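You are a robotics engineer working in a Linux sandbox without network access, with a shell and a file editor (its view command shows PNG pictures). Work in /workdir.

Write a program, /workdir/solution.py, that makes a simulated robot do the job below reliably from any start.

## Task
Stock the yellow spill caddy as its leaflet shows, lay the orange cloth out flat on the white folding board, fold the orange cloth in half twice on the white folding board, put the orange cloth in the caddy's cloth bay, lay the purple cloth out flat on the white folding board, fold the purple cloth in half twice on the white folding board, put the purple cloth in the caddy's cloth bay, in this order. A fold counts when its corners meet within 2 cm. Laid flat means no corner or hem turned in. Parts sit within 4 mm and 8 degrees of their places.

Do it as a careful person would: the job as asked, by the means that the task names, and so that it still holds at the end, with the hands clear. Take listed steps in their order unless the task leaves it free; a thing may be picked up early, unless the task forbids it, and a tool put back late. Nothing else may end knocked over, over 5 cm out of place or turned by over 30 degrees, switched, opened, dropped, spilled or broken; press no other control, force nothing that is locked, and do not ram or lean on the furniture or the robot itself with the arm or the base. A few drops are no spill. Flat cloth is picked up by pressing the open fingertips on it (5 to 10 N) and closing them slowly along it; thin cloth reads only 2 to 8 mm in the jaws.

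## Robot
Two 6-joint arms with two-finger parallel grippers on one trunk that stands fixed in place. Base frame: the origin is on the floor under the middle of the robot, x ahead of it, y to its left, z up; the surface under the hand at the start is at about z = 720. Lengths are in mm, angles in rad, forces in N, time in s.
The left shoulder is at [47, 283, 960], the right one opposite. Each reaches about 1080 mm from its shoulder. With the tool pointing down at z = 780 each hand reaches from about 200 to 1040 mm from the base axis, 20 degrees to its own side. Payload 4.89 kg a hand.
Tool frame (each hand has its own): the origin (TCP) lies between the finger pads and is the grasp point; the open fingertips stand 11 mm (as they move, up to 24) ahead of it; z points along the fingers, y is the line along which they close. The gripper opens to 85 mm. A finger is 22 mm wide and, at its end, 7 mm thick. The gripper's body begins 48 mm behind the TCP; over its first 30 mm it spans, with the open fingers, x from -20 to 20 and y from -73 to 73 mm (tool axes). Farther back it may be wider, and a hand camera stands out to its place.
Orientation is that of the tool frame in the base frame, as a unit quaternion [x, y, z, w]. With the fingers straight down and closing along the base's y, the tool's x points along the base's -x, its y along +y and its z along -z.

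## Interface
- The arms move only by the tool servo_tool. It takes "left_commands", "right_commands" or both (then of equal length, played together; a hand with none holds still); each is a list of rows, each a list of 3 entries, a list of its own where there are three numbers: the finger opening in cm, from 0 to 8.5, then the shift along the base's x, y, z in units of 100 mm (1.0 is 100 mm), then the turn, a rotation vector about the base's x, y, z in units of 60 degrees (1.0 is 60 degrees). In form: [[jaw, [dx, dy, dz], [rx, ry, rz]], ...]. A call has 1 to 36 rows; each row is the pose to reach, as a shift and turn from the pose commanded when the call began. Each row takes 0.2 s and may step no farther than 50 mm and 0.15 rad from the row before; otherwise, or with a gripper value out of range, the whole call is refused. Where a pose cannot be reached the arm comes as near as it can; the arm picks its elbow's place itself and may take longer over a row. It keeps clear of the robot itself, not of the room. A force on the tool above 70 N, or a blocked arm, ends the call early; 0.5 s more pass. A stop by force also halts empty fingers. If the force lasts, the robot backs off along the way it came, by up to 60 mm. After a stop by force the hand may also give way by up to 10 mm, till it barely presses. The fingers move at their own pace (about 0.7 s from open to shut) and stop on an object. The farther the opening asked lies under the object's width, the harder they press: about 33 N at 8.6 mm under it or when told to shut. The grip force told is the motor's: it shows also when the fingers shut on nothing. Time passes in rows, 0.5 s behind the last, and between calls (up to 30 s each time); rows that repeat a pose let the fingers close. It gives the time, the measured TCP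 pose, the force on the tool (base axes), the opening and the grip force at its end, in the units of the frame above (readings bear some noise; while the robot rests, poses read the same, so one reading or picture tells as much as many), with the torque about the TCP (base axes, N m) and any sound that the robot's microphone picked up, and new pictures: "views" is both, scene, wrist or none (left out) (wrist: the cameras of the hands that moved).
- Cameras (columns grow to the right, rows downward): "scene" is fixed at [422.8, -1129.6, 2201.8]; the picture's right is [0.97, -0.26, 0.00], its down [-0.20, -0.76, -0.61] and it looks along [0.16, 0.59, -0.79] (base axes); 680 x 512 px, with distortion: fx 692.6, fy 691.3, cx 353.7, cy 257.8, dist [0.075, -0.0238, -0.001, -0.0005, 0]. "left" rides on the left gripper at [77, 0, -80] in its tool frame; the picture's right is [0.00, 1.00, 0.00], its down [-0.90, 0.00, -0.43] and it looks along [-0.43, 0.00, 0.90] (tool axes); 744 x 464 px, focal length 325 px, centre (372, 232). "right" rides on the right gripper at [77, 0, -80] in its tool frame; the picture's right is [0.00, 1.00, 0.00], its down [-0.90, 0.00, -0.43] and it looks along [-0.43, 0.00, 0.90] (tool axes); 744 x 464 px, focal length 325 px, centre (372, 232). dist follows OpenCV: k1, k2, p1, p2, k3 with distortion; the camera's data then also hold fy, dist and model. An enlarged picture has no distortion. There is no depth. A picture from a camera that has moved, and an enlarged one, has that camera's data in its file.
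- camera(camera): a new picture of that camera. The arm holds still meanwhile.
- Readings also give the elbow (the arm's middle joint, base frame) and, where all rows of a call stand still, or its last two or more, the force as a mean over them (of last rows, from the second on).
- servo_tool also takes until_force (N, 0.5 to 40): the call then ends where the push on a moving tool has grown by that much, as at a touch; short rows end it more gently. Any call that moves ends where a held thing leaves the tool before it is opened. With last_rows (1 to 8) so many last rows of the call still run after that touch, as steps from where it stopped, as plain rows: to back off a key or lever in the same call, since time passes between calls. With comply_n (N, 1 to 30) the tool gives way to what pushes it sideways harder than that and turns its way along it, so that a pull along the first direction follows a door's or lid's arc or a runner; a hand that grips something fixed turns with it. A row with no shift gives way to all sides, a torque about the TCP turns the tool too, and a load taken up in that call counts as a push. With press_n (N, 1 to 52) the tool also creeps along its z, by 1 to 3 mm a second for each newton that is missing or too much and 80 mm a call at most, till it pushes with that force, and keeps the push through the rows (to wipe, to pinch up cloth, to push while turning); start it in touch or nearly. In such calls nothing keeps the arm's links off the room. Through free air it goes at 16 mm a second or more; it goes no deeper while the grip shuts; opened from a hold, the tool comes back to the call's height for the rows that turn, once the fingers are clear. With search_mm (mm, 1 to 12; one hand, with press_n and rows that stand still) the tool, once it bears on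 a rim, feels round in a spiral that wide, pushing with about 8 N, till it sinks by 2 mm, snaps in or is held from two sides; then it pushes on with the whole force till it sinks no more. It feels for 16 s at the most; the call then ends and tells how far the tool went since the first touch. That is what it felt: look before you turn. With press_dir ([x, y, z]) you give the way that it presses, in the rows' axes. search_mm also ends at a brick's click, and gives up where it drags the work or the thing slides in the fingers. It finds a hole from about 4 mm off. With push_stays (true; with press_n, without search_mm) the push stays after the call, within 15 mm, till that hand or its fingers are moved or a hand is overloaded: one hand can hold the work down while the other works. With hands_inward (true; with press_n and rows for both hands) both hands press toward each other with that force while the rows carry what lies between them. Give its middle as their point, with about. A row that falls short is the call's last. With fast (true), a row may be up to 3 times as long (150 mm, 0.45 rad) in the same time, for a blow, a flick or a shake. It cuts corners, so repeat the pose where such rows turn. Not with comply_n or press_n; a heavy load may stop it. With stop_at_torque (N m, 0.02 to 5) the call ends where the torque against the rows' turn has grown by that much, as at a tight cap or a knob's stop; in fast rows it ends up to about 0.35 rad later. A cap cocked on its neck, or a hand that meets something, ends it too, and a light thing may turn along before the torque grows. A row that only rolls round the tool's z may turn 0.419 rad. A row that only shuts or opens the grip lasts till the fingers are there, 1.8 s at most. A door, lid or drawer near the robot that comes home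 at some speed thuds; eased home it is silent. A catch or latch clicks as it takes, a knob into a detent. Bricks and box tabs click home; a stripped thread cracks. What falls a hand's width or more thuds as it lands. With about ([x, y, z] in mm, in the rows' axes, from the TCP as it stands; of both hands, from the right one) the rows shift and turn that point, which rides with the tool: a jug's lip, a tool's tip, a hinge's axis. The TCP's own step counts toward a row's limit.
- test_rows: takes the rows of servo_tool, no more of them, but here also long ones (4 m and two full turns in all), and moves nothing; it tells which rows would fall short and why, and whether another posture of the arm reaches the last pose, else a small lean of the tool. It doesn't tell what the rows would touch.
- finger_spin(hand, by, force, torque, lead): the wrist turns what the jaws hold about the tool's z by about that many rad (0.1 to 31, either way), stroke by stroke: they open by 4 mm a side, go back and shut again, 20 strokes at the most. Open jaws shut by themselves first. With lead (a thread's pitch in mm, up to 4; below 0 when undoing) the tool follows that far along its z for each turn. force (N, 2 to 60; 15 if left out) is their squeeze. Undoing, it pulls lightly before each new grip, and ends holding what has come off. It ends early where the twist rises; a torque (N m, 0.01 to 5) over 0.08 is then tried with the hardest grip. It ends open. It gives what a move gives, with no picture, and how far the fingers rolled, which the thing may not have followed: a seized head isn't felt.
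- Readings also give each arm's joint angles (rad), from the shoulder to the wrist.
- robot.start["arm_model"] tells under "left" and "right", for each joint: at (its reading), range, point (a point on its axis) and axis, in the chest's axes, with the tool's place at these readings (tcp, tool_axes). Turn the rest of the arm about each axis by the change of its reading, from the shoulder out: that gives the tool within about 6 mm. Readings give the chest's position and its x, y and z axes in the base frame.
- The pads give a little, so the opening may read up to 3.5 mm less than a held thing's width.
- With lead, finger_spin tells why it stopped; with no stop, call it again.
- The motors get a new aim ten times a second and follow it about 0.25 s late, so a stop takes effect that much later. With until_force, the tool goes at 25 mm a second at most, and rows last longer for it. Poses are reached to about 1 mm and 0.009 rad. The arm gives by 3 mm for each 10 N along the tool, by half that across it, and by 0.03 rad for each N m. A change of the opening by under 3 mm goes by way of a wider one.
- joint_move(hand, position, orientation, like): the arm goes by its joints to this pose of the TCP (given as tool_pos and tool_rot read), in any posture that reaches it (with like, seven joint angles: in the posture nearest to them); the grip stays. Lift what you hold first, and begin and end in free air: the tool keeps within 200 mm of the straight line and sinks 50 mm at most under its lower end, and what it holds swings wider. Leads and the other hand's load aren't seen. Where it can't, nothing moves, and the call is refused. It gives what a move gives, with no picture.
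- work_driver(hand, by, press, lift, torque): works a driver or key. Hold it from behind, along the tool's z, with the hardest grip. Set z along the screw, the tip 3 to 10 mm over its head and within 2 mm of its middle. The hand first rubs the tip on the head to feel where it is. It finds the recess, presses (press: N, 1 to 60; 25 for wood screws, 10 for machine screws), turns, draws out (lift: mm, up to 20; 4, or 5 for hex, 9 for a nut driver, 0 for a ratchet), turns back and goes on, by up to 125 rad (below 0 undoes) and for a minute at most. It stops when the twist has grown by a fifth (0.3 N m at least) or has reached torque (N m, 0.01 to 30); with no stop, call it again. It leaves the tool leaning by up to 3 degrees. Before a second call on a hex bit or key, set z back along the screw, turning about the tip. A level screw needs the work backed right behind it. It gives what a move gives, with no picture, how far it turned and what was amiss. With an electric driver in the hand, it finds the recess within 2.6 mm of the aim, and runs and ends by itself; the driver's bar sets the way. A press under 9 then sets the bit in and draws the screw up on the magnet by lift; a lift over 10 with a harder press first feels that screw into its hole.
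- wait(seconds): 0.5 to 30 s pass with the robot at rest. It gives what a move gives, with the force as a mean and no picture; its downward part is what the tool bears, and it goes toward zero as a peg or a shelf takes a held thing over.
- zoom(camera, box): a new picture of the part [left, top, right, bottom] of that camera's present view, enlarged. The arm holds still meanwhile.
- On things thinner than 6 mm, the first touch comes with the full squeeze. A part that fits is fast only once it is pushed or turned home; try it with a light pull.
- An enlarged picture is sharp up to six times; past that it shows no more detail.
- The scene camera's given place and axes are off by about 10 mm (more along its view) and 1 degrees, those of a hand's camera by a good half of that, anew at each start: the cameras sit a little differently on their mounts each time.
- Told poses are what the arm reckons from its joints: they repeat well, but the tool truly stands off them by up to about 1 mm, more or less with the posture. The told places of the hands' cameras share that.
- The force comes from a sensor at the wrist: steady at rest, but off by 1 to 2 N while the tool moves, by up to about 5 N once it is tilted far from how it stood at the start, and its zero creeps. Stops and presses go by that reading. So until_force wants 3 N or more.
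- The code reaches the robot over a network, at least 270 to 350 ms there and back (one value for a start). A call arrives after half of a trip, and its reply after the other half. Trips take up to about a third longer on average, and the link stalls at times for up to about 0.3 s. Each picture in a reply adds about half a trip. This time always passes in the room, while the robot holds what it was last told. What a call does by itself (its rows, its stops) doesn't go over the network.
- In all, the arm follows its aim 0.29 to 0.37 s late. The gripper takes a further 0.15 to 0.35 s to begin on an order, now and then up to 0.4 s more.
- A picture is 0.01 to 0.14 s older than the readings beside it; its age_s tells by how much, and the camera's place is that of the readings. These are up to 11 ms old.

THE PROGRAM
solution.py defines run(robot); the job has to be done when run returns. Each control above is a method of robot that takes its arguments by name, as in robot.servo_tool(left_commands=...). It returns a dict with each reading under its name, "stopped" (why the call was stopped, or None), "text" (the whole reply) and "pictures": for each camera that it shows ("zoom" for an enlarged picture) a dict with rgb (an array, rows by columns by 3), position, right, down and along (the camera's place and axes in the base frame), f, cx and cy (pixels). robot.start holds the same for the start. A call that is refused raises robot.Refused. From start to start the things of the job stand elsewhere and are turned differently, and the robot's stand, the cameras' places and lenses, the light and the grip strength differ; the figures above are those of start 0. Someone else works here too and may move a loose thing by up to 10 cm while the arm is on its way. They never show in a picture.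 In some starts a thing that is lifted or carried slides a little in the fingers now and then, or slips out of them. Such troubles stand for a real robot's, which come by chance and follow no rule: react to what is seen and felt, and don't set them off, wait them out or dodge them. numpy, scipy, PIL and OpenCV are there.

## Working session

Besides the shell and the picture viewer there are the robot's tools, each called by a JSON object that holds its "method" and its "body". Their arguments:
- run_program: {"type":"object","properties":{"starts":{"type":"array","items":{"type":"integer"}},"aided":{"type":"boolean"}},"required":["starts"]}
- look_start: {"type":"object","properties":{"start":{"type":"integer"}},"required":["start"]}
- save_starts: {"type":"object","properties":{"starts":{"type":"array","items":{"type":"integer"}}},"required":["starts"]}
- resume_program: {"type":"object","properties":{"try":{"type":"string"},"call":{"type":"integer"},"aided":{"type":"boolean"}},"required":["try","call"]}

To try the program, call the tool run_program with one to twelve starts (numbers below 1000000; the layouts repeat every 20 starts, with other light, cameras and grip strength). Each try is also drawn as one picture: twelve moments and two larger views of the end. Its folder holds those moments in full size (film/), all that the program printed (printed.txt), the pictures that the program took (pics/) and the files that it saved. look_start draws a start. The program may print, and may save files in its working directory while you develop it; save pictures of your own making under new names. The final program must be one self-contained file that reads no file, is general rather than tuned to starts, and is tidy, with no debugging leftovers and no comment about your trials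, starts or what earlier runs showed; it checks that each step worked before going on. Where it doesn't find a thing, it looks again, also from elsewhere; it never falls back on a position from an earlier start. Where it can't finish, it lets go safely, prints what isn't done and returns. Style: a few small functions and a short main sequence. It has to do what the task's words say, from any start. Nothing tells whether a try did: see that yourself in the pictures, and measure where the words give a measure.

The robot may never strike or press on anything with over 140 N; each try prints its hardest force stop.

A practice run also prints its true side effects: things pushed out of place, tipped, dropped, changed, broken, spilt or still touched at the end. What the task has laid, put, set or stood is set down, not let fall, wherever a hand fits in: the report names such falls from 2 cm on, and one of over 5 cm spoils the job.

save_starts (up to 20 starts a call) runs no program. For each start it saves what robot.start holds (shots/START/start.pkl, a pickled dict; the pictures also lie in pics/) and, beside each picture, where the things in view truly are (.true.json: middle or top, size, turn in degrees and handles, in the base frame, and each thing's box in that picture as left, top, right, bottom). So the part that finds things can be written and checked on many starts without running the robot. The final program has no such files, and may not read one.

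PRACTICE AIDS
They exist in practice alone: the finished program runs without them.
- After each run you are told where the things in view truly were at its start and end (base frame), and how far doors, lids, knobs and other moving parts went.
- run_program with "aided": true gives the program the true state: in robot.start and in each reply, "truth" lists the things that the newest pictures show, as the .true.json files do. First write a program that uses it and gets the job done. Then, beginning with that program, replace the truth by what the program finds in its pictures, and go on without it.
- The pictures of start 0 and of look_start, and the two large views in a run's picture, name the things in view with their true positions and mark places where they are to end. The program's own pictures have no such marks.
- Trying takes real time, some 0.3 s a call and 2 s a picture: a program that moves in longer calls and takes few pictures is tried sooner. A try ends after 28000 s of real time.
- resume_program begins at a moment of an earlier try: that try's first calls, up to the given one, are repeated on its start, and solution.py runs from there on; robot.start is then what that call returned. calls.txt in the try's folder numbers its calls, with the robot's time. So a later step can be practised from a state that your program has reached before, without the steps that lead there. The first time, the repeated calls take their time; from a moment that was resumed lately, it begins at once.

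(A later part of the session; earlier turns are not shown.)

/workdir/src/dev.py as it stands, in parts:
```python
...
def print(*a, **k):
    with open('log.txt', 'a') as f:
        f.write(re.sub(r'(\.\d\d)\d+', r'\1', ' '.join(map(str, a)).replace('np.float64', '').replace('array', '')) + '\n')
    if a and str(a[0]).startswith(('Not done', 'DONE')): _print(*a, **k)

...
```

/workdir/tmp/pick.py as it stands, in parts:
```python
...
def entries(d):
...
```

```bash
cd /workdir && cat src/d_stock.py; cat tmp/reg.py; cat tmp/folds.py; ls runs | tail -20
```

```text
# ---------------------------------------------------------------- stocking the caddy

# How a tube lies: the middle of its cap's top, and the bearing and rise of its axis toward the cap.
Lie = namedtuple('Lie', 'top bearing rise')
# How the hand holds a tube: its lean from the axis, and the TCP's place under the top and beside the axis.
Grip = namedtuple('Grip', 'lean depth aside')
# The caddy, and where the other tubes stand (None if that is not known).
Scene = namedtuple('Scene', 'caddy others')


def hand_pose(lie, grip):
    frame = spin(lie.bearing) * Rot.from_euler('y', 90 - lie.rise, degrees=True)
    return lie.top + frame.apply([-grip.aside, 0, -grip.depth]), frame * ori(0, grip.lean)


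def in_hole(tube, hole, yaw, lift=0.0):
    return Lie(at(hole, BAY_Z + tube.height + lift), yaw, 90)


def ground(points, scene, margin=2.0):
    """Height of whatever is under these points."""
    offset = points[..., :2] - scene.caddy.centre
    along, across = offset @ toward(scene.caddy.yaw), offset @ toward(scene.caddy.yaw - 90)
    z = np.where((np.abs(along) < CADDY_HALF[0] + margin) & (np.abs(across) < CADDY_HALF[1] + margin), CADDY_TOP, TABLE_Z)
    z = np.where((np.abs(along) < BAY_HALF[0] - margin) & (np.abs(across - BAY_ROW) < BAY_HALF[1] - margin), BAY_Z, z)
    for tube, xy in scene.others.items():
        if xy is not None:
            z = np.where(np.linalg.norm(points[..., :2] - xy, axis=-1) < tube.radius + margin + 2, BAY_Z + tube.height, z)
    return z


def clearance(pos, rot, jaw, scene):
    """The least height of the hand over what is under it."""
    tip, half = tip_length(jaw), jaw / 2
    finger = [(11, half, tip), (11, half + 7, tip), (11, half + 13, tip - 7), (11, half + 13, tip - 38),
              (14, half + 33, tip - 46), (18, 70, -65), (38, 20, -100)]
    edge = np.vstack([np.linspace(a, b, 5) for a, b in zip(finger, finger[1:])])
    boxes = [(x, y, z) for x, z in ((70, -95), (88, -83), (98, -104), (-52, -83), (-52, -121)) for y in (-20, 0, 20)]
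    points = pos + rot.apply(np.vstack([edge * [x, y, 1] for x in (-1, -0.5, 0, 0.5, 1) for y in (-1, 1)] + [boxes]))
    return (points[:, 2] - ground(points, scene)).min()


def locate_caddy(arms):
    for spot, yaw in (([820, -420], -80), ([820, -420], 0), ([780, -520], -40), ([800, -250], -30)):
        view = look_at(arms, 'right', at(spot, CADDY_TOP), 350, yaw, -12)
        caddy = find_caddy(view, Caddy(np.array(spot, float), 0.0))
        if caddy is not None:
            return caddy
    raise Failed('the caddy was not found')


def survey(arms, tube, caddy):
    """Looks over the tubes and the caddy; gives the scene and where this tube seems to stand."""
    spot = np.array([800, -240])
    view = look_at(arms, 'right', at(spot, 780), 320, -90, -5)
    caddy = find_caddy(view, caddy, 6) or locate_caddy(arms)
    turn = TUBES.index(tube)
    others = {other: caddy.place(other.hole, HOLE_ROW) for other in TUBES[:turn]}
    others.update({other: find_tube(view, other, spot, 300) for other in TUBES[turn:]})
    print('   survey', caddy, round(DEBUG['caddy'], 2), list(others.values())[turn:])
    return Scene(caddy, others), others.pop(tube)


def inspect(arms, tube, xy, foot):
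    """The tube's top and its label's bearing, if a close look shows it upright at this place; else None."""
    view = look_at(arms, 'right', at(xy, foot + tube.height - 20), 220, -60, 10)
    seen = find_tube(view, tube, xy, 15, foot)
    print('   inspect', seen, round(DEBUG['tube'][0][0], 2))
    if seen is None or np.linalg.norm(seen - xy) > 4.5:
        return None
    return at(seen, foot + tube.height), find_label(view, tube, seen, foot)


def search_tube(arms, tube, near):
    """Finds how the tube lies or stands, looking at this place first and then all over the table."""
    for spot in (near, [800, -280], [700, -500], [920, -500], [700, -100], [900, -100]):
        views = [look_at(arms, 'right', at(spot, TABLE_Z) + 25 * at(toward(yaw), 0), 330, yaw, -8) for yaw in (-70, 30)]
        score, guess = fit_tube(views, tube, np.array(spot), 170)
        print('   search', spot, round(score, 2), guess)
        if score < 0.3:
            continue
        views = [look_at(arms, 'right', at(guess, 750), 250, yaw, 8) for yaw in (55, -5, -65)]
        score, guess = fit_tube(views, tube, guess, 25)
        print('   closer', round(score, 2), guess)
        if score > 0.5:
            guess[4] = 90 if guess[4] > 82 else 0 if abs(guess[4]) < 4 else guess[4]
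            foot, axis = tube_ends(tube, guess[None])
            return Lie((foot + tube.height * axis)[0], *guess[3:])
    raise Failed(f'the {tube.name} was not found')


def close_on(arms, tube, pos, rot, jaw, careful=False):
    """Comes down on the tube with open fingers and grips it."""
    arms.go({'right': [(pos + 45 * UP, rot, jaw)]}, step=30)
    if arms.go({'right': (pos, rot, jaw)}, step=22, hold=1, **({'until_force': 10} if careful else {})):
        raise Failed(f'the fingers met something at the {tube.name}')
    arms.go({'right': (pos, rot, 0)}, hold=1)
    show(arms, '   gripped')
    if abs(arms.width('right') + 1 - 2 * tube.radius) > 3:
        raise Failed(f'the {tube.name} was not gripped')


def grip_upright(arms, tube, top, label, scene):
    """Grips a standing tube by its cap; gives the grip and the yaw in the hole that best sets the label."""
    row, jaw = scene.caddy.yaw, 2 * tube.radius + 18
    hole, turn = scene.caddy.place(tube.hole, HOLE_ROW), wrap(row + 180 - label)
    options = []
    for yaw in range(-70, 71, 5):
        hole_yaw = row + np.clip(wrap(yaw - row) + turn, -35, 35)
        grips = (Grip(lean, 8, 0) for lean in range(0, 45, 4))
        grip = next((g for g in grips if all(in_reach('right', *hand_pose(lie, g)) for lie in (
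            Lie(top + [6, 0, 112], yaw, 90), in_hole(tube, hole + [6, 0], hole_yaw, 108)))), None)
        if grip is not None:
            tight = max(0, 3 - clearance(*hand_pose(Lie(top, yaw, 90), grip), jaw, scene))
            options.append((abs(wrap(yaw + turn - hole_yaw)) + 0.5 * grip.lean + 0.1 * abs(yaw) + 10 * tight, yaw, hole_yaw, grip))
    if not options:
        raise Failed(f'the {tube.name} or its hole is out of reach')
    _, yaw, hole_yaw, grip = min(options)
    arms.go({'right': (at(top, max(top[2] + 50, SAFE_Z - 15)), ori(yaw, grip.lean), jaw + 12)}, hold=1)
    xy = find_tube(arms.look('right'), tube, top, 8, top[2] - tube.height)
    if xy is None:
        raise Failed(f'the {tube.name} is no longer there')
    print('   upright', xy, 'label', round(wrap(label - 270)), 'yaws', yaw, round(hole_yaw), grip, round(min(options)[0]))
    close_on(arms, tube, *hand_pose(Lie(at(xy, top[2]), yaw, 90), grip), jaw)
    return grip, hole_yaw


def roll_clear(arms, tube, lie, scene):
    """Rolls a lying tube away from the wall beside it with the shut fingertips."""
    middle = lie.top - tube.height / 2 * (spin(lie.bearing) * Rot.from_euler('y', -lie.rise, degrees=True)).apply([1, 0, 0])
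    away = min((lie.bearing + 90, lie.bearing - 90), key=lambda a: ground(
        middle[:2] + np.arange(tube.radius, tube.radius + 60)[:, None] * toward(a), scene, 0).mean())
    rot = ori(wrap(away, 180))
    starts = [middle + at(back * toward(away), tube.radius + 22) for back in range(-7, 10)]
    start = max(starts, key=lambda pos: min(0, clearance(pos, rot, 0, scene)))
    arms.go({'right': [(at(start, SAFE_Z), rot, 0), (start + 14 * UP, rot, 0)]})
    arms.go({'right': (start - 6 * UP, rot, 0)}, step=3, until_force=3)
    show(arms, '   rolling')
    end = arms.pos['right'] + at(45 * toward(away), -0.5)
    arms.go({'right': [(end, rot, 0)]}, step=7)
    arms.go({'right': (at(end, SAFE_Z), rot, 85)})


def grip_fallen(arms, tube, lie, scene, mishaps):
    """Grips a lying tube away from the last mishaps, by its cap if it can then be stood up and else by its middle; None if it is boxed in."""
    jaw, options = min(85, 2 * tube.radius + 16), []
    for tilt, turn, aside, shift in product((-45, -30, -15, 0, 15, 30), (0, -8, 8), range(0, 19, 2), (0, -5, 5)):
        lean = 90 - lie.rise + tilt
        for depth in (10,) if lean <= 50 else (tube.height / 2, 15, tube.height - 15):
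            grip, spot = Grip(lean, depth, aside), lie._replace(bearing=lie.bearing + turn)
            pos, rot = hand_pose(lie, grip)[0] + at(shift * toward(lie.bearing + 90), 0), hand_pose(spot, grip)[1]
            cost = (lean > 50) * (40 + abs(tilt)) + abs(lean - 40) / 4 + 3 * abs(turn) + aside + abs(shift) + abs(depth - 40) / 4
            options.append((cost, grip, pos, rot))
    for _, grip, pos, rot in sorted(options, key=lambda option: option[0]):
        if (grip.lean >= 0 and all(np.linalg.norm(pos[:2] - xy) > 18 for xy in mishaps[-3:]) and clearance(pos, rot, jaw, scene) > 0.5
                and in_reach('right', pos, rot) and in_reach('right', pos + 60 * UP, rot)):
            print('   fallen', lie, grip, pos)
            arms.go({'right': (at(pos, SAFE_Z + 15), rot, jaw)})
            close_on(arms, tube, pos, rot, jaw, careful=True)
            return grip
    return None


def lay_in_bay(arms, tube, grip, caddy):
    """Lays the held tube down in the empty bay, the cap toward the robot."""
    bearing = min(caddy.yaw + 150, 160)
    top = at(caddy.place(-40, BAY_ROW) + tube.height / 2 * toward(bearing), BAY_Z + tube.radius)
    pos, rot = hand_pose(Lie(top, bearing, 0), grip)
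    arms.go({'right': [(at(arms.pos['right'], SAFE_Z + 15), None, None), (at(pos, SAFE_Z + 15), rot, None),
                       (pos + 22 * UP, rot, None)]}, step=30)
    arms.go({'right': (pos - 6 * UP, rot, None)}, step=5, until_force=4)
    release(arms, tube)
    return top


def release(arms, tube):
    arms.go({'right': (None, None, 2 * tube.radius + 16)}, hold=2)
    arms.go({'right': (at(arms.pos['right'], max(SAFE_Z + 10, arms.pos['right'][2])), None, None)}, step=30)


def carry_to_hole(arms, tube, grip, yaw, scene):
    """Carries the held tube, low if the way is free, and sights its hole; gives the caddy and the hole."""
    caddy, start = scene.caddy, arms.pos['right']
    beside = caddy.place(tube.hole, HOLE_ROW) + 70 * toward(yaw + 112)
    way = np.linspace(start[:2], beside, 60)
    free = grip.lean < 28 and grip.aside == 0 and all(
        xy is not None and np.linalg.norm(way - xy, axis=1).min() > tube.radius + other.radius + 14
        for other, xy in scene.others.items())
    pos, rot = hand_pose(in_hole(tube, beside, yaw, 46 if free else 108), grip)
    arms.go({'right': [(at(start, max(pos[2], start[2] + 20)), None, None), (pos, rot, None)]}, step=30, hold=1)
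    for bearing in (112, 135, 95):
        hole = find_hole(arms.look('right'), tube, caddy.place(tube.hole, HOLE_ROW))
        print('   hole', 'low' if free else 'high', caddy.place(tube.hole, HOLE_ROW), hole, round(DEBUG['hole'], 2))
        if hole is not None:
            return caddy, hole
        arms.go({'right': (at(arms.pos['right'], 960), None, None)})
        caddy = locate_caddy(arms)
        beside = caddy.place(tube.hole, HOLE_ROW) + 88 * toward(yaw + bearing)
        arms.go({'right': (*hand_pose(in_hole(tube, beside, yaw, 108), grip), None)}, hold=1)
    raise Failed(f'the hole for the {tube.name} was not found')


def push_home(arms, tube, grip, yaw, hole):
    """Lowers the held tube into its hole, feeling for it if the tube lands on the rim, and lets go."""
    seat, rot = hand_pose(in_hole(tube, hole, yaw), grip)
    arms.go({'right': [(at(seat, arms.pos['right'][2]), rot, None),
                       (at(seat, min(arms.pos['right'][2], seat[2] + 46)), rot, None)]}, step=25, hold=1)
    arms.go({'right': (seat - 10 * UP, rot, None)}, step=5, until_force=8)
    show(arms, '   down %.1f' % (arms.pos['right'][2] - seat[2]))
    if arms.pos['right'][2] > seat[2] + 6:
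        arms.go({'right': (None, None, None)}, hold=3, press_n=10, press_dir=[0, 0, -1], search_mm=7)
        show(arms, '   search %.1f' % (arms.pos['right'][2] - seat[2]))
    if arms.pos['right'][2] > seat[2] + 18:
        raise Failed(f'the {tube.name} did not go into its hole')
    release(arms, tube)


def set_label(arms, tube, hole, scene):
    """Checks that the tube stands in its hole, and turns it there till its label faces as on the leaflet."""
    for _ in range(5):
        found = inspect(arms, tube, hole, BAY_Z)
        if found is None:
            raise Failed(f'the {tube.name} is not in its hole')
        print('   label off', round(wrap(scene.caddy.yaw + 180 - found[1])), found[0][:2] - hole)
        if abs(wrap(scene.caddy.yaw + 180 - found[1])) < 5:
            return
        grip, yaw = grip_upright(arms, tube, *found, scene)
        arms.go({'right': (arms.pos['right'] + 3 * UP, ori(yaw, grip.lean), None)}, hold=1)
        arms.go({'right': (arms.pos['right'] - 8 * UP, None, None)}, step=4, until_force=6)
        release(arms, tube)


def put_down(arms, tube, grip, caddy):
    """Ends a failed attempt: a tube that is still held is stood in the bay, and the hand goes up."""
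    if grip is not None and grip.lean <= 50 and arms.jaw['right'] == 0 and arms.width('right') > 2 * tube.radius - 4:
        pos, rot = hand_pose(in_hole(tube, caddy.place(0, BAY_ROW), caddy.yaw), grip)
        high = max(arms.pos['right'][2], pos[2] + 108)
        arms.go({'right': [(at(arms.pos['right'], high), None, None), (at(pos, high), rot, None), (pos + 40 * UP, rot, None)]})
        arms.go({'right': (pos - 15 * UP, rot, None)}, step=5, until_force=5)
    release(arms, tube)


def stock_tube(arms, tube, caddy):
    """Brings one tube into its hole, from wherever it stands or has fallen; gives the caddy's pose."""
    last_seen, mishaps = None, []
    for _ in range(12):
        grip = None
        try:
            scene, xy = survey(arms, tube, caddy)
            caddy, hole = scene.caddy, scene.caddy.place(tube.hole, HOLE_ROW)
            found = None if xy is None else inspect(arms, tube, xy, float(ground(xy, scene, 0)))
            if found is None:
                lie = search_tube(arms, tube, next(p[:2] for p in (last_seen, xy, caddy.centre) if p is not None))
                last_seen = lie.top
                if lie.rise == 90:
                    found = inspect(arms, tube, lie.top[:2], lie.top[2] - tube.height) or (lie.top, caddy.yaw + 180)
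            if found is not None and np.linalg.norm(found[0][:2] - hole) < 5 and found[0][2] < BAY_Z + tube.height + 8:
                hole = found[0][:2]
            else:
                grip, yaw = grip_upright(arms, tube, *found, scene) if found else (grip_fallen(arms, tube, lie, scene, mishaps), caddy.yaw)
                if grip is None:
                    roll_clear(arms, tube, lie, scene)
                    mishaps.clear()
                    continue
                if grip.lean > 50:
                    last_seen = lay_in_bay(arms, tube, grip, caddy)
                    continue
                caddy, hole = carry_to_hole(arms, tube, grip, yaw, scene)
                push_home(arms, tube, grip, yaw, hole)
            set_label(arms, tube, hole, scene._replace(caddy=caddy))
            return caddy
        except Failed as trouble:
            print('TROUBLE', tube.name, trouble, arms.pos['right'], arms.reply['time'])
            last_seen = arms.pos['right']
            mishaps.append(last_seen[:2])
            put_down(arms, tube, grip, caddy)
    raise Failed(f'the {tube.name} is not in its hole')


def stock_caddy(arms):
    caddy = locate_caddy(arms)
    for tube in TUBES:
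        caddy = stock_tube(arms, tube, caddy)
    park(arms, 'right')
    return caddy
import sys,glob,re,numpy as np
sys.path.insert(0,'tmp')
from pick import entries
R=[]
for d in sorted(glob.glob(f'runs/{sys.argv[1]}_start*')):
    E=entries(d)
    for a,b in zip(E,E[1:]):
        if b['m']=='FOLDED':
            A,B=a['true'],b['true']; seg=a['L'][a['line']:b['line']]
            mv=np.array([float(x) for x in [l for l in seg if 'lying moved' in l][-1].split('[')[1].strip(' ]').split()]).reshape(2,2)
            o=np.argsort(A[:,0]); top,low=o[:2],o[2:]
            if a['o']<0.7: R.append((mv[:,0].mean(),(B[low]-A[low]).mean(0)[0],*(B[top].mean(0)-B[low].mean(0))[:2],mv[0,0]-mv[1,0],mv[:,1].mean(),a['purple']))
R=np.array(sorted(R)); print(R.round(1))
corr=np.minimum(0.4*R[:,0]-6,0); raw=R[:,2]-corr
p=np.polyfit(R[:,0],raw,1); print(p,np.std(raw-np.polyval(p,R[:,0])))
p=np.polyfit(R[:,5],R[:,3],1); print('y',p,np.std(R[:,3]),np.std(R[:,3]-np.polyval(p,R[:,5])))
import sys,glob,re,numpy as np
sys.path.insert(0,'tmp')
from pick import entries
np.set_printoptions(linewidth=200)
def trues(seg): return [np.array(eval(l.strip()[5:l.strip().index(']]')+2])) for l in seg if l.strip().startswith('true')]
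for d in sorted(glob.glob(f'runs/{sys.argv[1]}_start*')):
    E=entries(d); v=[l for l in E[0]['L'] if l.startswith('VARIANT')] if E else ''
    for a,b in zip(E,E[1:]):
        if b['m']=='FOLDED':
            A,B=a['true'],b['true']; seg=a['L'][a['line']:b['line']]
            w=[re.findall(r' w([\d.]+)',l) for l in seg if 'bitten t' in l][-1]
            land=trues(seg[[i for i,l in enumerate(seg) if 'landed t' in l][-1]:])[0]
            o=np.argsort(A[:,0]); 
            if a['o']>0.7:
                top=sorted(o[:2],key=lambda i:-A[i,1]); low=sorted(o[2:],key=lambda i:-A[i,1])
                print(a['s'],v[0][8:] if v else '','P' if a['purple'] else 'O','F1 %.2f'%a['o'],w,'landed',[(land[t]-land[l])[:2].tolist() for t,l in zip(top,low)],'after',[(B[t]-B[l])[:2].tolist() for t,l in zip(top,low)],'low moved',[(B[l]-A[l])[:2].tolist() for l in low],'hems',A[top[0],1]-A[top[1],1],A[low[0],1]-A[low[1],1])
            else:
                top,low=o[:2],o[2:]; m=B[low].mean(0)
                print(a['s'],v[0][8:] if v else '','P' if a['purple'] else 'O','   F2',w,'landed',(land[top].mean(0)-land[low].mean(0))[:2].round().tolist(),'after',(B[top].mean(0)-m)[:2].round().tolist(),'top',(B[top]-m)[:,:2].round().astype(int).tolist(),'low',(B[low]-m)[:,:2].round().astype(int).tolist(),'low moved',(m-A[low].mean(0))[:2].round().tolist(),'max',round(np.linalg.norm(B[:,None]-B[None],axis=2).max()))
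        if b['m']=='CARRY':
            f=lambda B: round(np.linalg.norm(B[:,None]-B[None],axis=2).max())
            seg=a['L'][a['line']:b['line']]; w=[re.findall(r' w([\d.]+)',l) for l in seg if 'bitten t' in l]
            print(a['s'],v[0][8:] if v else '','P' if a['purple'] else 'O','       BAY',w,f(a['true']),'->',f(b['true']))
072_start62
072_start63
072_start64
072_start65
072_start66
072_start67
072_start68
073_start0
074_start69
074_start70
074_start71
074_start72
074_start73
074_start74
074_start75
074_start76
074_start77
074_start78
074_start79
074_start80
```

```bash
cd /workdir && cat > tmp/reg2.py <<'EOF'
import sys,glob,re,numpy as np
sys.path.insert(0,'tmp')
from pick import entries
np.set_printoptions(linewidth=200,suppress=True)
R=[]
for run in sys.argv[1:]:
  for d in sorted(glob.glob(f'runs/{run}_start*')):
    E=entries(d)
    for a,b in zip(E,E[1:]):
        if b['m']=='FOLDED':
            A,B=a['true'],b['true']; seg=a['L'][a['line']:b['line']]
            ls=[l for l in seg if 'lying moved' in l]
            if not ls: continue
            mv=np.array([float(x) for x in ls[-1].split('[')[1].strip(' ]').split()]).reshape(2,2)
            o=np.argsort(A[:,0]); top,low=o[:2],o[2:]
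            if a['o']<0.7:
                corr=min(0.4*mv[:,0].mean()-6,0)
                off=(B[top].mean(0)-B[low].mean(0))
                R.append((*mv.ravel(),(B[low]-A[low]).mean(0)[0],corr,off[0]-corr,off[1],A[low].mean(0)[1]-A[top].mean(0)[1],np.sign(A[:,1].mean()-30),np.linalg.norm(B[:,None]-B[None],axis=2).max(),a['purple'],int(a['s'])))
R=np.array(sorted(R,key=lambda r:r[2])); print('Lx Ly Rx Ry truemove corr raw offy dy side max purple start'); print(R.round(1))
for cols in ([2],[0],[0,2],[4],[0,1,2,3]):
    X=np.c_[R[:,cols],np.ones(len(R))]; p=np.linalg.lstsq(X,R[:,6],rcond=None)[0]; print(cols,p.round(2),np.std(R[:,6]-X@p).round(1))
print('now',np.mean(R[:,6]+R[:,5]).round(1),np.std(R[:,6]+R[:,5]).round(1))
for cols in ([1],[3],[1,3],[0,1,2,3]):
    X=np.c_[R[:,cols],np.ones(len(R))]; p=np.linalg.lstsq(X,R[:,7],rcond=None)[0]; print('y',cols,p.round(2),np.std(R[:,7]-X@p).round(1),np.std(R[:,7]).round(1))
EOF
python3 tmp/reg2.py 074; python3 tmp/folds.py 074 | cut -c1-220
```

```text
Lx Ly Rx Ry truemove corr raw offy dy side max purple start
[[  1.2  -0.9  -8.5   0.2  -2.   -7.5   9.    5.    6.   -1.   22.1   1.   73. ]
 [  6.2   1.   -8.4  -1.6  -5.5  -6.4  13.9   4.   18.   -1.   13.9   0.   76. ]
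 [  6.9  -4.5  -7.9  -3.5  13.5  -6.2   9.2  -0.5  12.5  -1.   14.    1.   75. ]
 [  8.8  -5.7  -6.3  -5.4 -16.   -5.5   3.    1.5  11.   -1.   11.4   1.   70. ]
 [  6.4   2.5  -5.    2.6 -14.5  -5.7  14.7   7.5   4.5  -1.   19.8   1.   76. ]
 [  1.4   5.7  -3.6   2.2 -11.   -6.4  12.9   6.5   6.   -1.   18.2   1.   71. ]
 [ -6.    3.3  -3.4   4.4  -3.5  -7.9  11.9   3.5   2.5  -1.   12.4   0.   69. ]
 [ -0.7   5.   -3.3   5.7  -1.   -6.8  11.8   3.5   8.   -1.    9.7   1.   78. ]
 [ -4.2  -1.3  -3.1   3.7   0.5  -7.5   6.5  -7.    3.5  -1.   18.4   0.   80. ]
 [ -5.6  -1.6  -2.6   6.   -1.   -7.6   7.1   9.   -9.   -1.   14.6   1.   80. ]
 [ -3.5   2.8  -2.5   3.5  -9.5  -7.2   5.2   1.    1.   -1.   10.    0.   75. ]
 [ -6.1  -3.8   0.    5.4   2.5  -7.2   3.2   6.5 -15.5  -1.   17.6   1.   74. ]
 [ -1.2   1.5   1.    6.9  -7.   -6.   14.5  -1.5   3.5  -1.   17.3   0.   77. ]
 [ -5.7   0.7   6.1   1.9  11.   -5.9   0.9  -1.5 -13.   -1.   15.    0.   69. ]
 [ -2.4   1.8   7.4  10.3   8.5  -5.    4.   -2.  -16.   -1.   13.4   0.   72. ]
 [ -5.1   5.9   7.7   0.5  10.   -5.5  -0.    1.  -21.   -1.   13.5   0.   74. ]
 [ -8.    5.    7.9   0.6  12.5  -6.   -6.   -3.5 -24.5  -1.   17.8   0.   70. ]
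 [ -6.7   5.5   9.6   3.1  13.5  -5.4   0.4  -0.5 -21.   -1.   12.4   0.   71. ]
 [ -5.8   4.    9.6   0.4  12.   -5.2  -2.8  -2.5 -23.5  -1.   16.1   0.   78. ]
 [-11.8   3.5  10.4  -4.9   6.5  -6.3   1.8  -3.5 -26.5  -1.   15.1   0.   73. ]
 [ -2.4   8.   10.9   9.3  19.5  -4.3  -0.7   4.  -22.5  -1.   17.6   0.   72. ]
 [ -5.7  -0.8  11.    5.7  13.5  -4.9  -1.1   3.5 -29.5  -1.   11.6   1.   79. ]
 [ -4.5   5.7  14.    1.9  18.   -4.1   0.1  -2.5 -27.   -1.   15.1   0.   79. ]
 [-12.   -0.3  14.4   3.1  15.   -5.5   7.   -2.  -26.5  -1.   15.8   0.   77. ]]
[2] [-0.55  6.56] 4.1
[0] [0.56 6.83] 5.0
[0, 2] [-0.   -0.56  6.55] 4.1
[4] [-0.38  6.65] 4.3
[0, 1, 2, 3] [ 0.03  0.21 -0.62  0.33  5.58] 3.8
now -0.8 5.4
y [1] [-0.1   1.41] 4.0 4.0
y [3] [0.2  0.71] 3.9 4.0
y [1, 3] [-0.17  0.24  0.91] 3.9 4.0
y [0, 1, 2, 3] [ 0.1   0.1  -0.25  0.33  1.06] 3.3 4.0
69 00 O F1 0.97 ['1.9', '1.6'] landed [[-20, 2], [-19, 4]] after [[4, 4], [2, 4]] low moved [[0, 0], [0, 0]] hems 274 274
69 00 O    F2 ['2.4', '2.4'] landed [-24.0, 2.0] after [4.0, 4.0] top [[-1, 2], [9, 6]] low [[-2, 2], [2, -2]] low moved [-4.0, 5.0] max 12
69 00 O        BAY [['2.9']] 13 -> 116
69 00 O F1 0.96 ['1.9', '1.6'] landed [[-22, 6], [-18, -1]] after [[-5, 4], [1, -1]] low moved [[8, 1], [-1, -2]] hems 276 264
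69 00 O    F2 ['2.4', '2.4'] landed [-26.0, -4.0] after [-5.0, -2.0] top [[2, -2], [-12, -2]] low [[0, 0], [0, 0]] low moved [11.0, 4.0] max 15
69 00 O        BAY [['3.1']] 15 -> 97
70 00 O F1 0.98 ['1.7', '2.1'] landed [[-21, 1], [-21, 5]] after [[-7, 3], [3, 3]] low moved [[1, 0], [2, -1]] hems 277 278
70 00 O    F2 ['2.3', '2.3'] landed [-28.0, -2.0] after [-12.0, -4.0] top [[-10, -6], [-14, -2]] low [[-1, -4], [1, 4]] low moved [12.0, 4.0] max 18
70 00 O        BAY [['4.0']] 21 -> 19
70 00 P F1 0.93 ['2.3', '2.1'] landed [[-15, 0], [-22, 8]] after [[2, 3], [2, 6]] low moved [[-10, 8], [3, 6]] hems 271 271
70 00 P    F2 ['2.7', '2.3'] landed [-16.0, 2.0] after [-2.0, 2.0] top [[0, 4], [-6, -1]] low [[0, 5], [0, -5]] low moved [-16.0, -12.0] max 11
70 00 P        BAY [['2.3']] 12 -> 160
71 00 O F1 0.99 ['1.9', '1.9'] landed [[-20, 1], [-20, 3]] after [[-5, 2], [4, 0]] low moved [[-1, 0], [3, 0]] hems 277 277
71 00 O    F2 ['2.4', '2.4'] landed [-24.0, 0.0] after [-5.0, -0.0] top [[-2, 0], [-8, 0]] low [[-1, -2], [1, 2]] low moved [14.0, 4.0] max 12
71 00 O        BAY [['4.1']] 14 -> 16
71 00 P F1 0.97 ['1.9', '1.9'] landed [[-20, 9], [-21, 7]] after [[-1, 11], [9, 5]] low moved [[2, 0], [4, -3]] hems 276 264
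71 00 P    F2 ['2.9', '2.4'] landed [-12.0, 8.0] after [6.0, 6.0] top [[8, 10], [4, 2]] low [[-6, 0], [6, 0]] low moved [-11.0, 0.0] max 18
71 00 P        BAY [['3.1']] 19 -> 184
71 00 P F1 1.00 ['1.9', '1.7'] landed [[-20, 3], [-7, 2]] after [[7, 0], [11, 3]] low moved [[2, -1], [-10, -1]] hems 275 277
72 00 O F1 0.96 ['2.0', '2.0'] landed [[-24, 4], [-18, 2]] after [[-3, 5], [6, 1]] low moved [[2, 3], [0, 0]] hems 279 271
72 00 O    F2 ['2.4', '2.4'] landed [-20.0, 3.0] after [-5.0, 4.0] top [[-2, 2], [-8, 6]] low [[-1, -2], [1, 2]] low moved [20.0, 8.0] max 18
72 00 O        BAY [['4.0']] 20 -> 20
72 00 O F1 0.97 ['2.0', '2.0'] landed [[-17, 3], [-15, 5]] after [[8, 0], [9, -1]] low moved [[21, -2], [-4, -2]] hems 275 272
72 00 O    F2 ['2.9', '2.4'] landed [-22.0, -2.0] after [-1.0, -2.0] top [[4, -6], [-6, 2]] low [[-1, 4], [1, -4]] low moved [8.0, 6.0] max 13
72 00 O        BAY [['2.9']] 14 -> 156
73 00 O F1 1.00 ['1.6', '1.6'] landed [[-20, 5], [-21, 2]] after [[-7, 7], [4, -1]] low moved [[2, -1], [2, 2]] hems 279 274
73 00 O    F2 ['2.5', '2.5'] landed [-26.0, -0.0] after [-4.0, -4.0] top [[0, -4], [-10, -2]] low [[-2, -4], [2, 4]] low moved [6.0, 0.0] max 15
73 00 O        BAY [['3.7']] 16 -> 14
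73 00 P F1 1.00 ['1.6', '1.6'] landed [[-23, 2], [-20, 2]] after [[-6, 3], [4, 1]] low moved [[0, 1], [0, 1]] hems 278 275
73 00 P    F2 ['2.5', '2.5'] landed [-24.0, -0.0] after [2.0, 5.0] top [[8, 8], [-4, 2]] low [[0, -2], [0, 2]] low moved [-2.0, -2.0] max 22
73 00 P        BAY [['4.0']] 22 -> 20
74 00 O F1 0.97 ['2.0', '2.0'] landed [[-23, 0], [-16, 5]] after [[-2, 2], [8, 2]] low moved [[2, 1], [-3, -1]] hems 278 277
74 00 O    F2 ['2.4', '2.4'] landed [-22.0, 3.0] after [-6.0, 1.0] top [[-4, -2], [-6, 4]] low [[0, -2], [0, 2]] low moved [10.0, 5.0] max 13
74 00 O        BAY [['4.0']] 16 -> 17
74 00 P F1 1.00 ['1.6', '2.0'] landed [[-13, 0], [-15, 7]] after [[3, 2], [11, 4]] low moved [[3, 0], [-1, 0]] hems 277 278
74 00 P    F2 ['3.2', '2.4'] landed [-24.0, 6.0] after [-4.0, 6.0] top [[-6, 12], [-2, 0]] low [[-1, 2], [1, -2]] low moved [2.0, 2.0] max 18
74 00 P        BAY [['3.2']] 18 -> 194
75 00 O F1 0.99 ['2.0', '1.5'] landed [[-20, -1], [-19, 5]] after [[2, 0], [-6, 4]] low moved [[1, 1], [1, 0]] hems 272 275
75 00 O    F2 ['2.4', '2.4'] landed [-24.0, 1.0] after [-2.0, 1.0] top [[-2, -3], [-2, 5]] low [[0, 1], [0, -1]] low moved [-10.0, -1.0] max 10
75 00 O        BAY [['3.6']] 12 -> 9
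75 00 P F1 1.00 ['1.5', '1.5'] landed [[-21, 2], [-14, 1]] after [[-3, 1], [5, 0]] low moved [[13, -1], [-7, -1]] hems 280 278
75 00 P    F2 ['2.4', '2.4'] landed [-24.0, -4.0] after [3.0, -0.0] top [[5, 0], [1, -1]] low [[0, -1], [0, 1]] low moved [14.0, 2.0] max 14
75 00 P        BAY [['4.1']] 17 -> 13
76 00 O F1 0.98 ['2.0', '2.0'] landed [[-22, 7], [-21, 9]] after [[0, 7], [3, 5]] low moved [[2, 4], [3, -3]] hems 274 266
76 00 O    F2 ['2.7', '2.7'] landed [-25.0, 2.0] after [8.0, 4.0] top [[5, 4], [10, 4]] low [[-3, 0], [3, 0]] low moved [-6.0, -3.0] max 14
76 00 O        BAY [['4.4']] 17 -> 15
76 00 P F1 0.98 ['2.0', '2.0'] landed [[-22, 3], [-17, 5]] after [[0, 6], [14, 7]] low moved [[1, -2], [-4, -6]] hems 272 268
76 00 P    F2 ['2.7', '2.4'] landed [-11.0, 8.0] after [9.0, 8.0] top [[14, 12], [4, 3]] low [[-2, 2], [2, -2]] low moved [-14.0, -4.0] max 20
76 00 P        BAY [['3.1']] 21 -> 161
77 00 O F1 0.98 ['1.9', '1.9'] landed [[-17, 0], [-18, 4]] after [[7, 1], [6, 3]] low moved [[-2, 1], [2, -3]] hems 268 272
77 00 O    F2 ['2.8', '2.5'] landed [-15.0, 0.0] after [8.0, -2.0] top [[8, 0], [10, -4]] low [[0, 4], [0, -4]] low moved [-7.0, 3.0] max 17
77 00 O        BAY [['2.5']] 17 -> 114
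77 00 O F1 0.96 ['1.9', '1.9'] landed [[-13, 12], [-20, -2]] after [[6, 10], [1, 1]] low moved [[1, 1], [8, 4]] hems 275 268
77 00 O    F2 ['2.5', '2.5'] landed [-19.0, -4.0] after [2.0, -2.0] top [[1, -1], [2, -3]] low [[-6, 1], [6, -1]] low moved [15.0, 4.0] max 16
78 00 O F1 1.00 ['2.0', '2.0'] landed [[-19, -2], [-22, 2]] after [[-5, 0], [1, -1]] low moved [[2, -1], [2, 1]] hems 278 280
78 00 O    F2 ['2.3', '2.3'] landed [-26.0, -2.0] after [-8.0, -2.0] top [[-2, -3], [-14, -2]] low [[0, 2], [0, -2]] low moved [12.0, 5.0] max 16
78 00 O        BAY [['4.0']] 19 -> 17
78 00 P F1 0.98 ['2.0', '1.6'] landed [[-21, 1], [-19, 6]] after [[2, 2], [7, 3]] low moved [[2, 1], [2, -1]] hems 275 272
78 00 P    F2 ['2.3', '2.3'] landed [-25.0, 2.0] after [5.0, 4.0] top [[2, 3], [8, 4]] low [[-1, 1], [1, -1]] low moved [-1.0, 4.0] max 10
78 00 P        BAY [['3.6']] 11 -> 16
79 00 O F1 0.97 ['2.0', '2.0'] landed [[-26, 1], [-19, 3]] after [[-5, 3], [5, 0]] low moved [[8, -1], [0, 1]] hems 277 277
79 00 O    F2 ['2.4', '2.4'] landed [-21.0, 0.0] after [-4.0, -2.0] top [[3, -2], [-11, -3]] low [[-1, -3], [1, 3]] low moved [18.0, 5.0] max 15
79 00 O        BAY [['4.4']] 20 -> 17
79 00 P F1 0.99 ['2.0', '2.0'] landed [[-16, -2], [-17, 3]] after [[4, -1], [-1, 1]] low moved [[2, 4], [1, 2]] hems 277 276
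79 00 P    F2 ['2.4', '2.8'] landed [-20.0, 5.0] after [-6.0, 4.0] top [[-9, 4], [-3, 2]] low [[-1, -2], [1, 2]] low moved [14.0, -2.0] max 12
79 00 P        BAY [['4.0']] 12 -> 14
80 00 O F1 0.98 ['1.7', '2.0'] landed [[-13, -1], [-19, 3]] after [[11, 1], [-1, 2]] low moved [[-9, 3], [3, 2]] hems 277 276
80 00 O    F2 ['2.3', '2.3'] landed [-28.0, -6.0] after [-1.0, -7.0] top [[-8, -10], [6, -4]] low [[0, 5], [0, -5]] low moved [0.0, 4.0] max 18
80 00 O        BAY [['3.2']] 19 -> 132
80 00 P F1 0.98 ['1.7', '1.7'] landed [[-18, -5], [-19, -3]] after [[3, -4], [5, -6]] low moved [[7, 4], [2, 1]] hems 276 272
80 00 P    F2 ['4.1', '2.3'] landed [-26.0, 8.0] after [-0.0, 9.0] top [[5, 5], [-6, 13]] low [[-2, -1], [2, 1]] low moved [-1.0, -4.0] max 15
80 00 P        BAY [['2.3']] 16 -> 158
```

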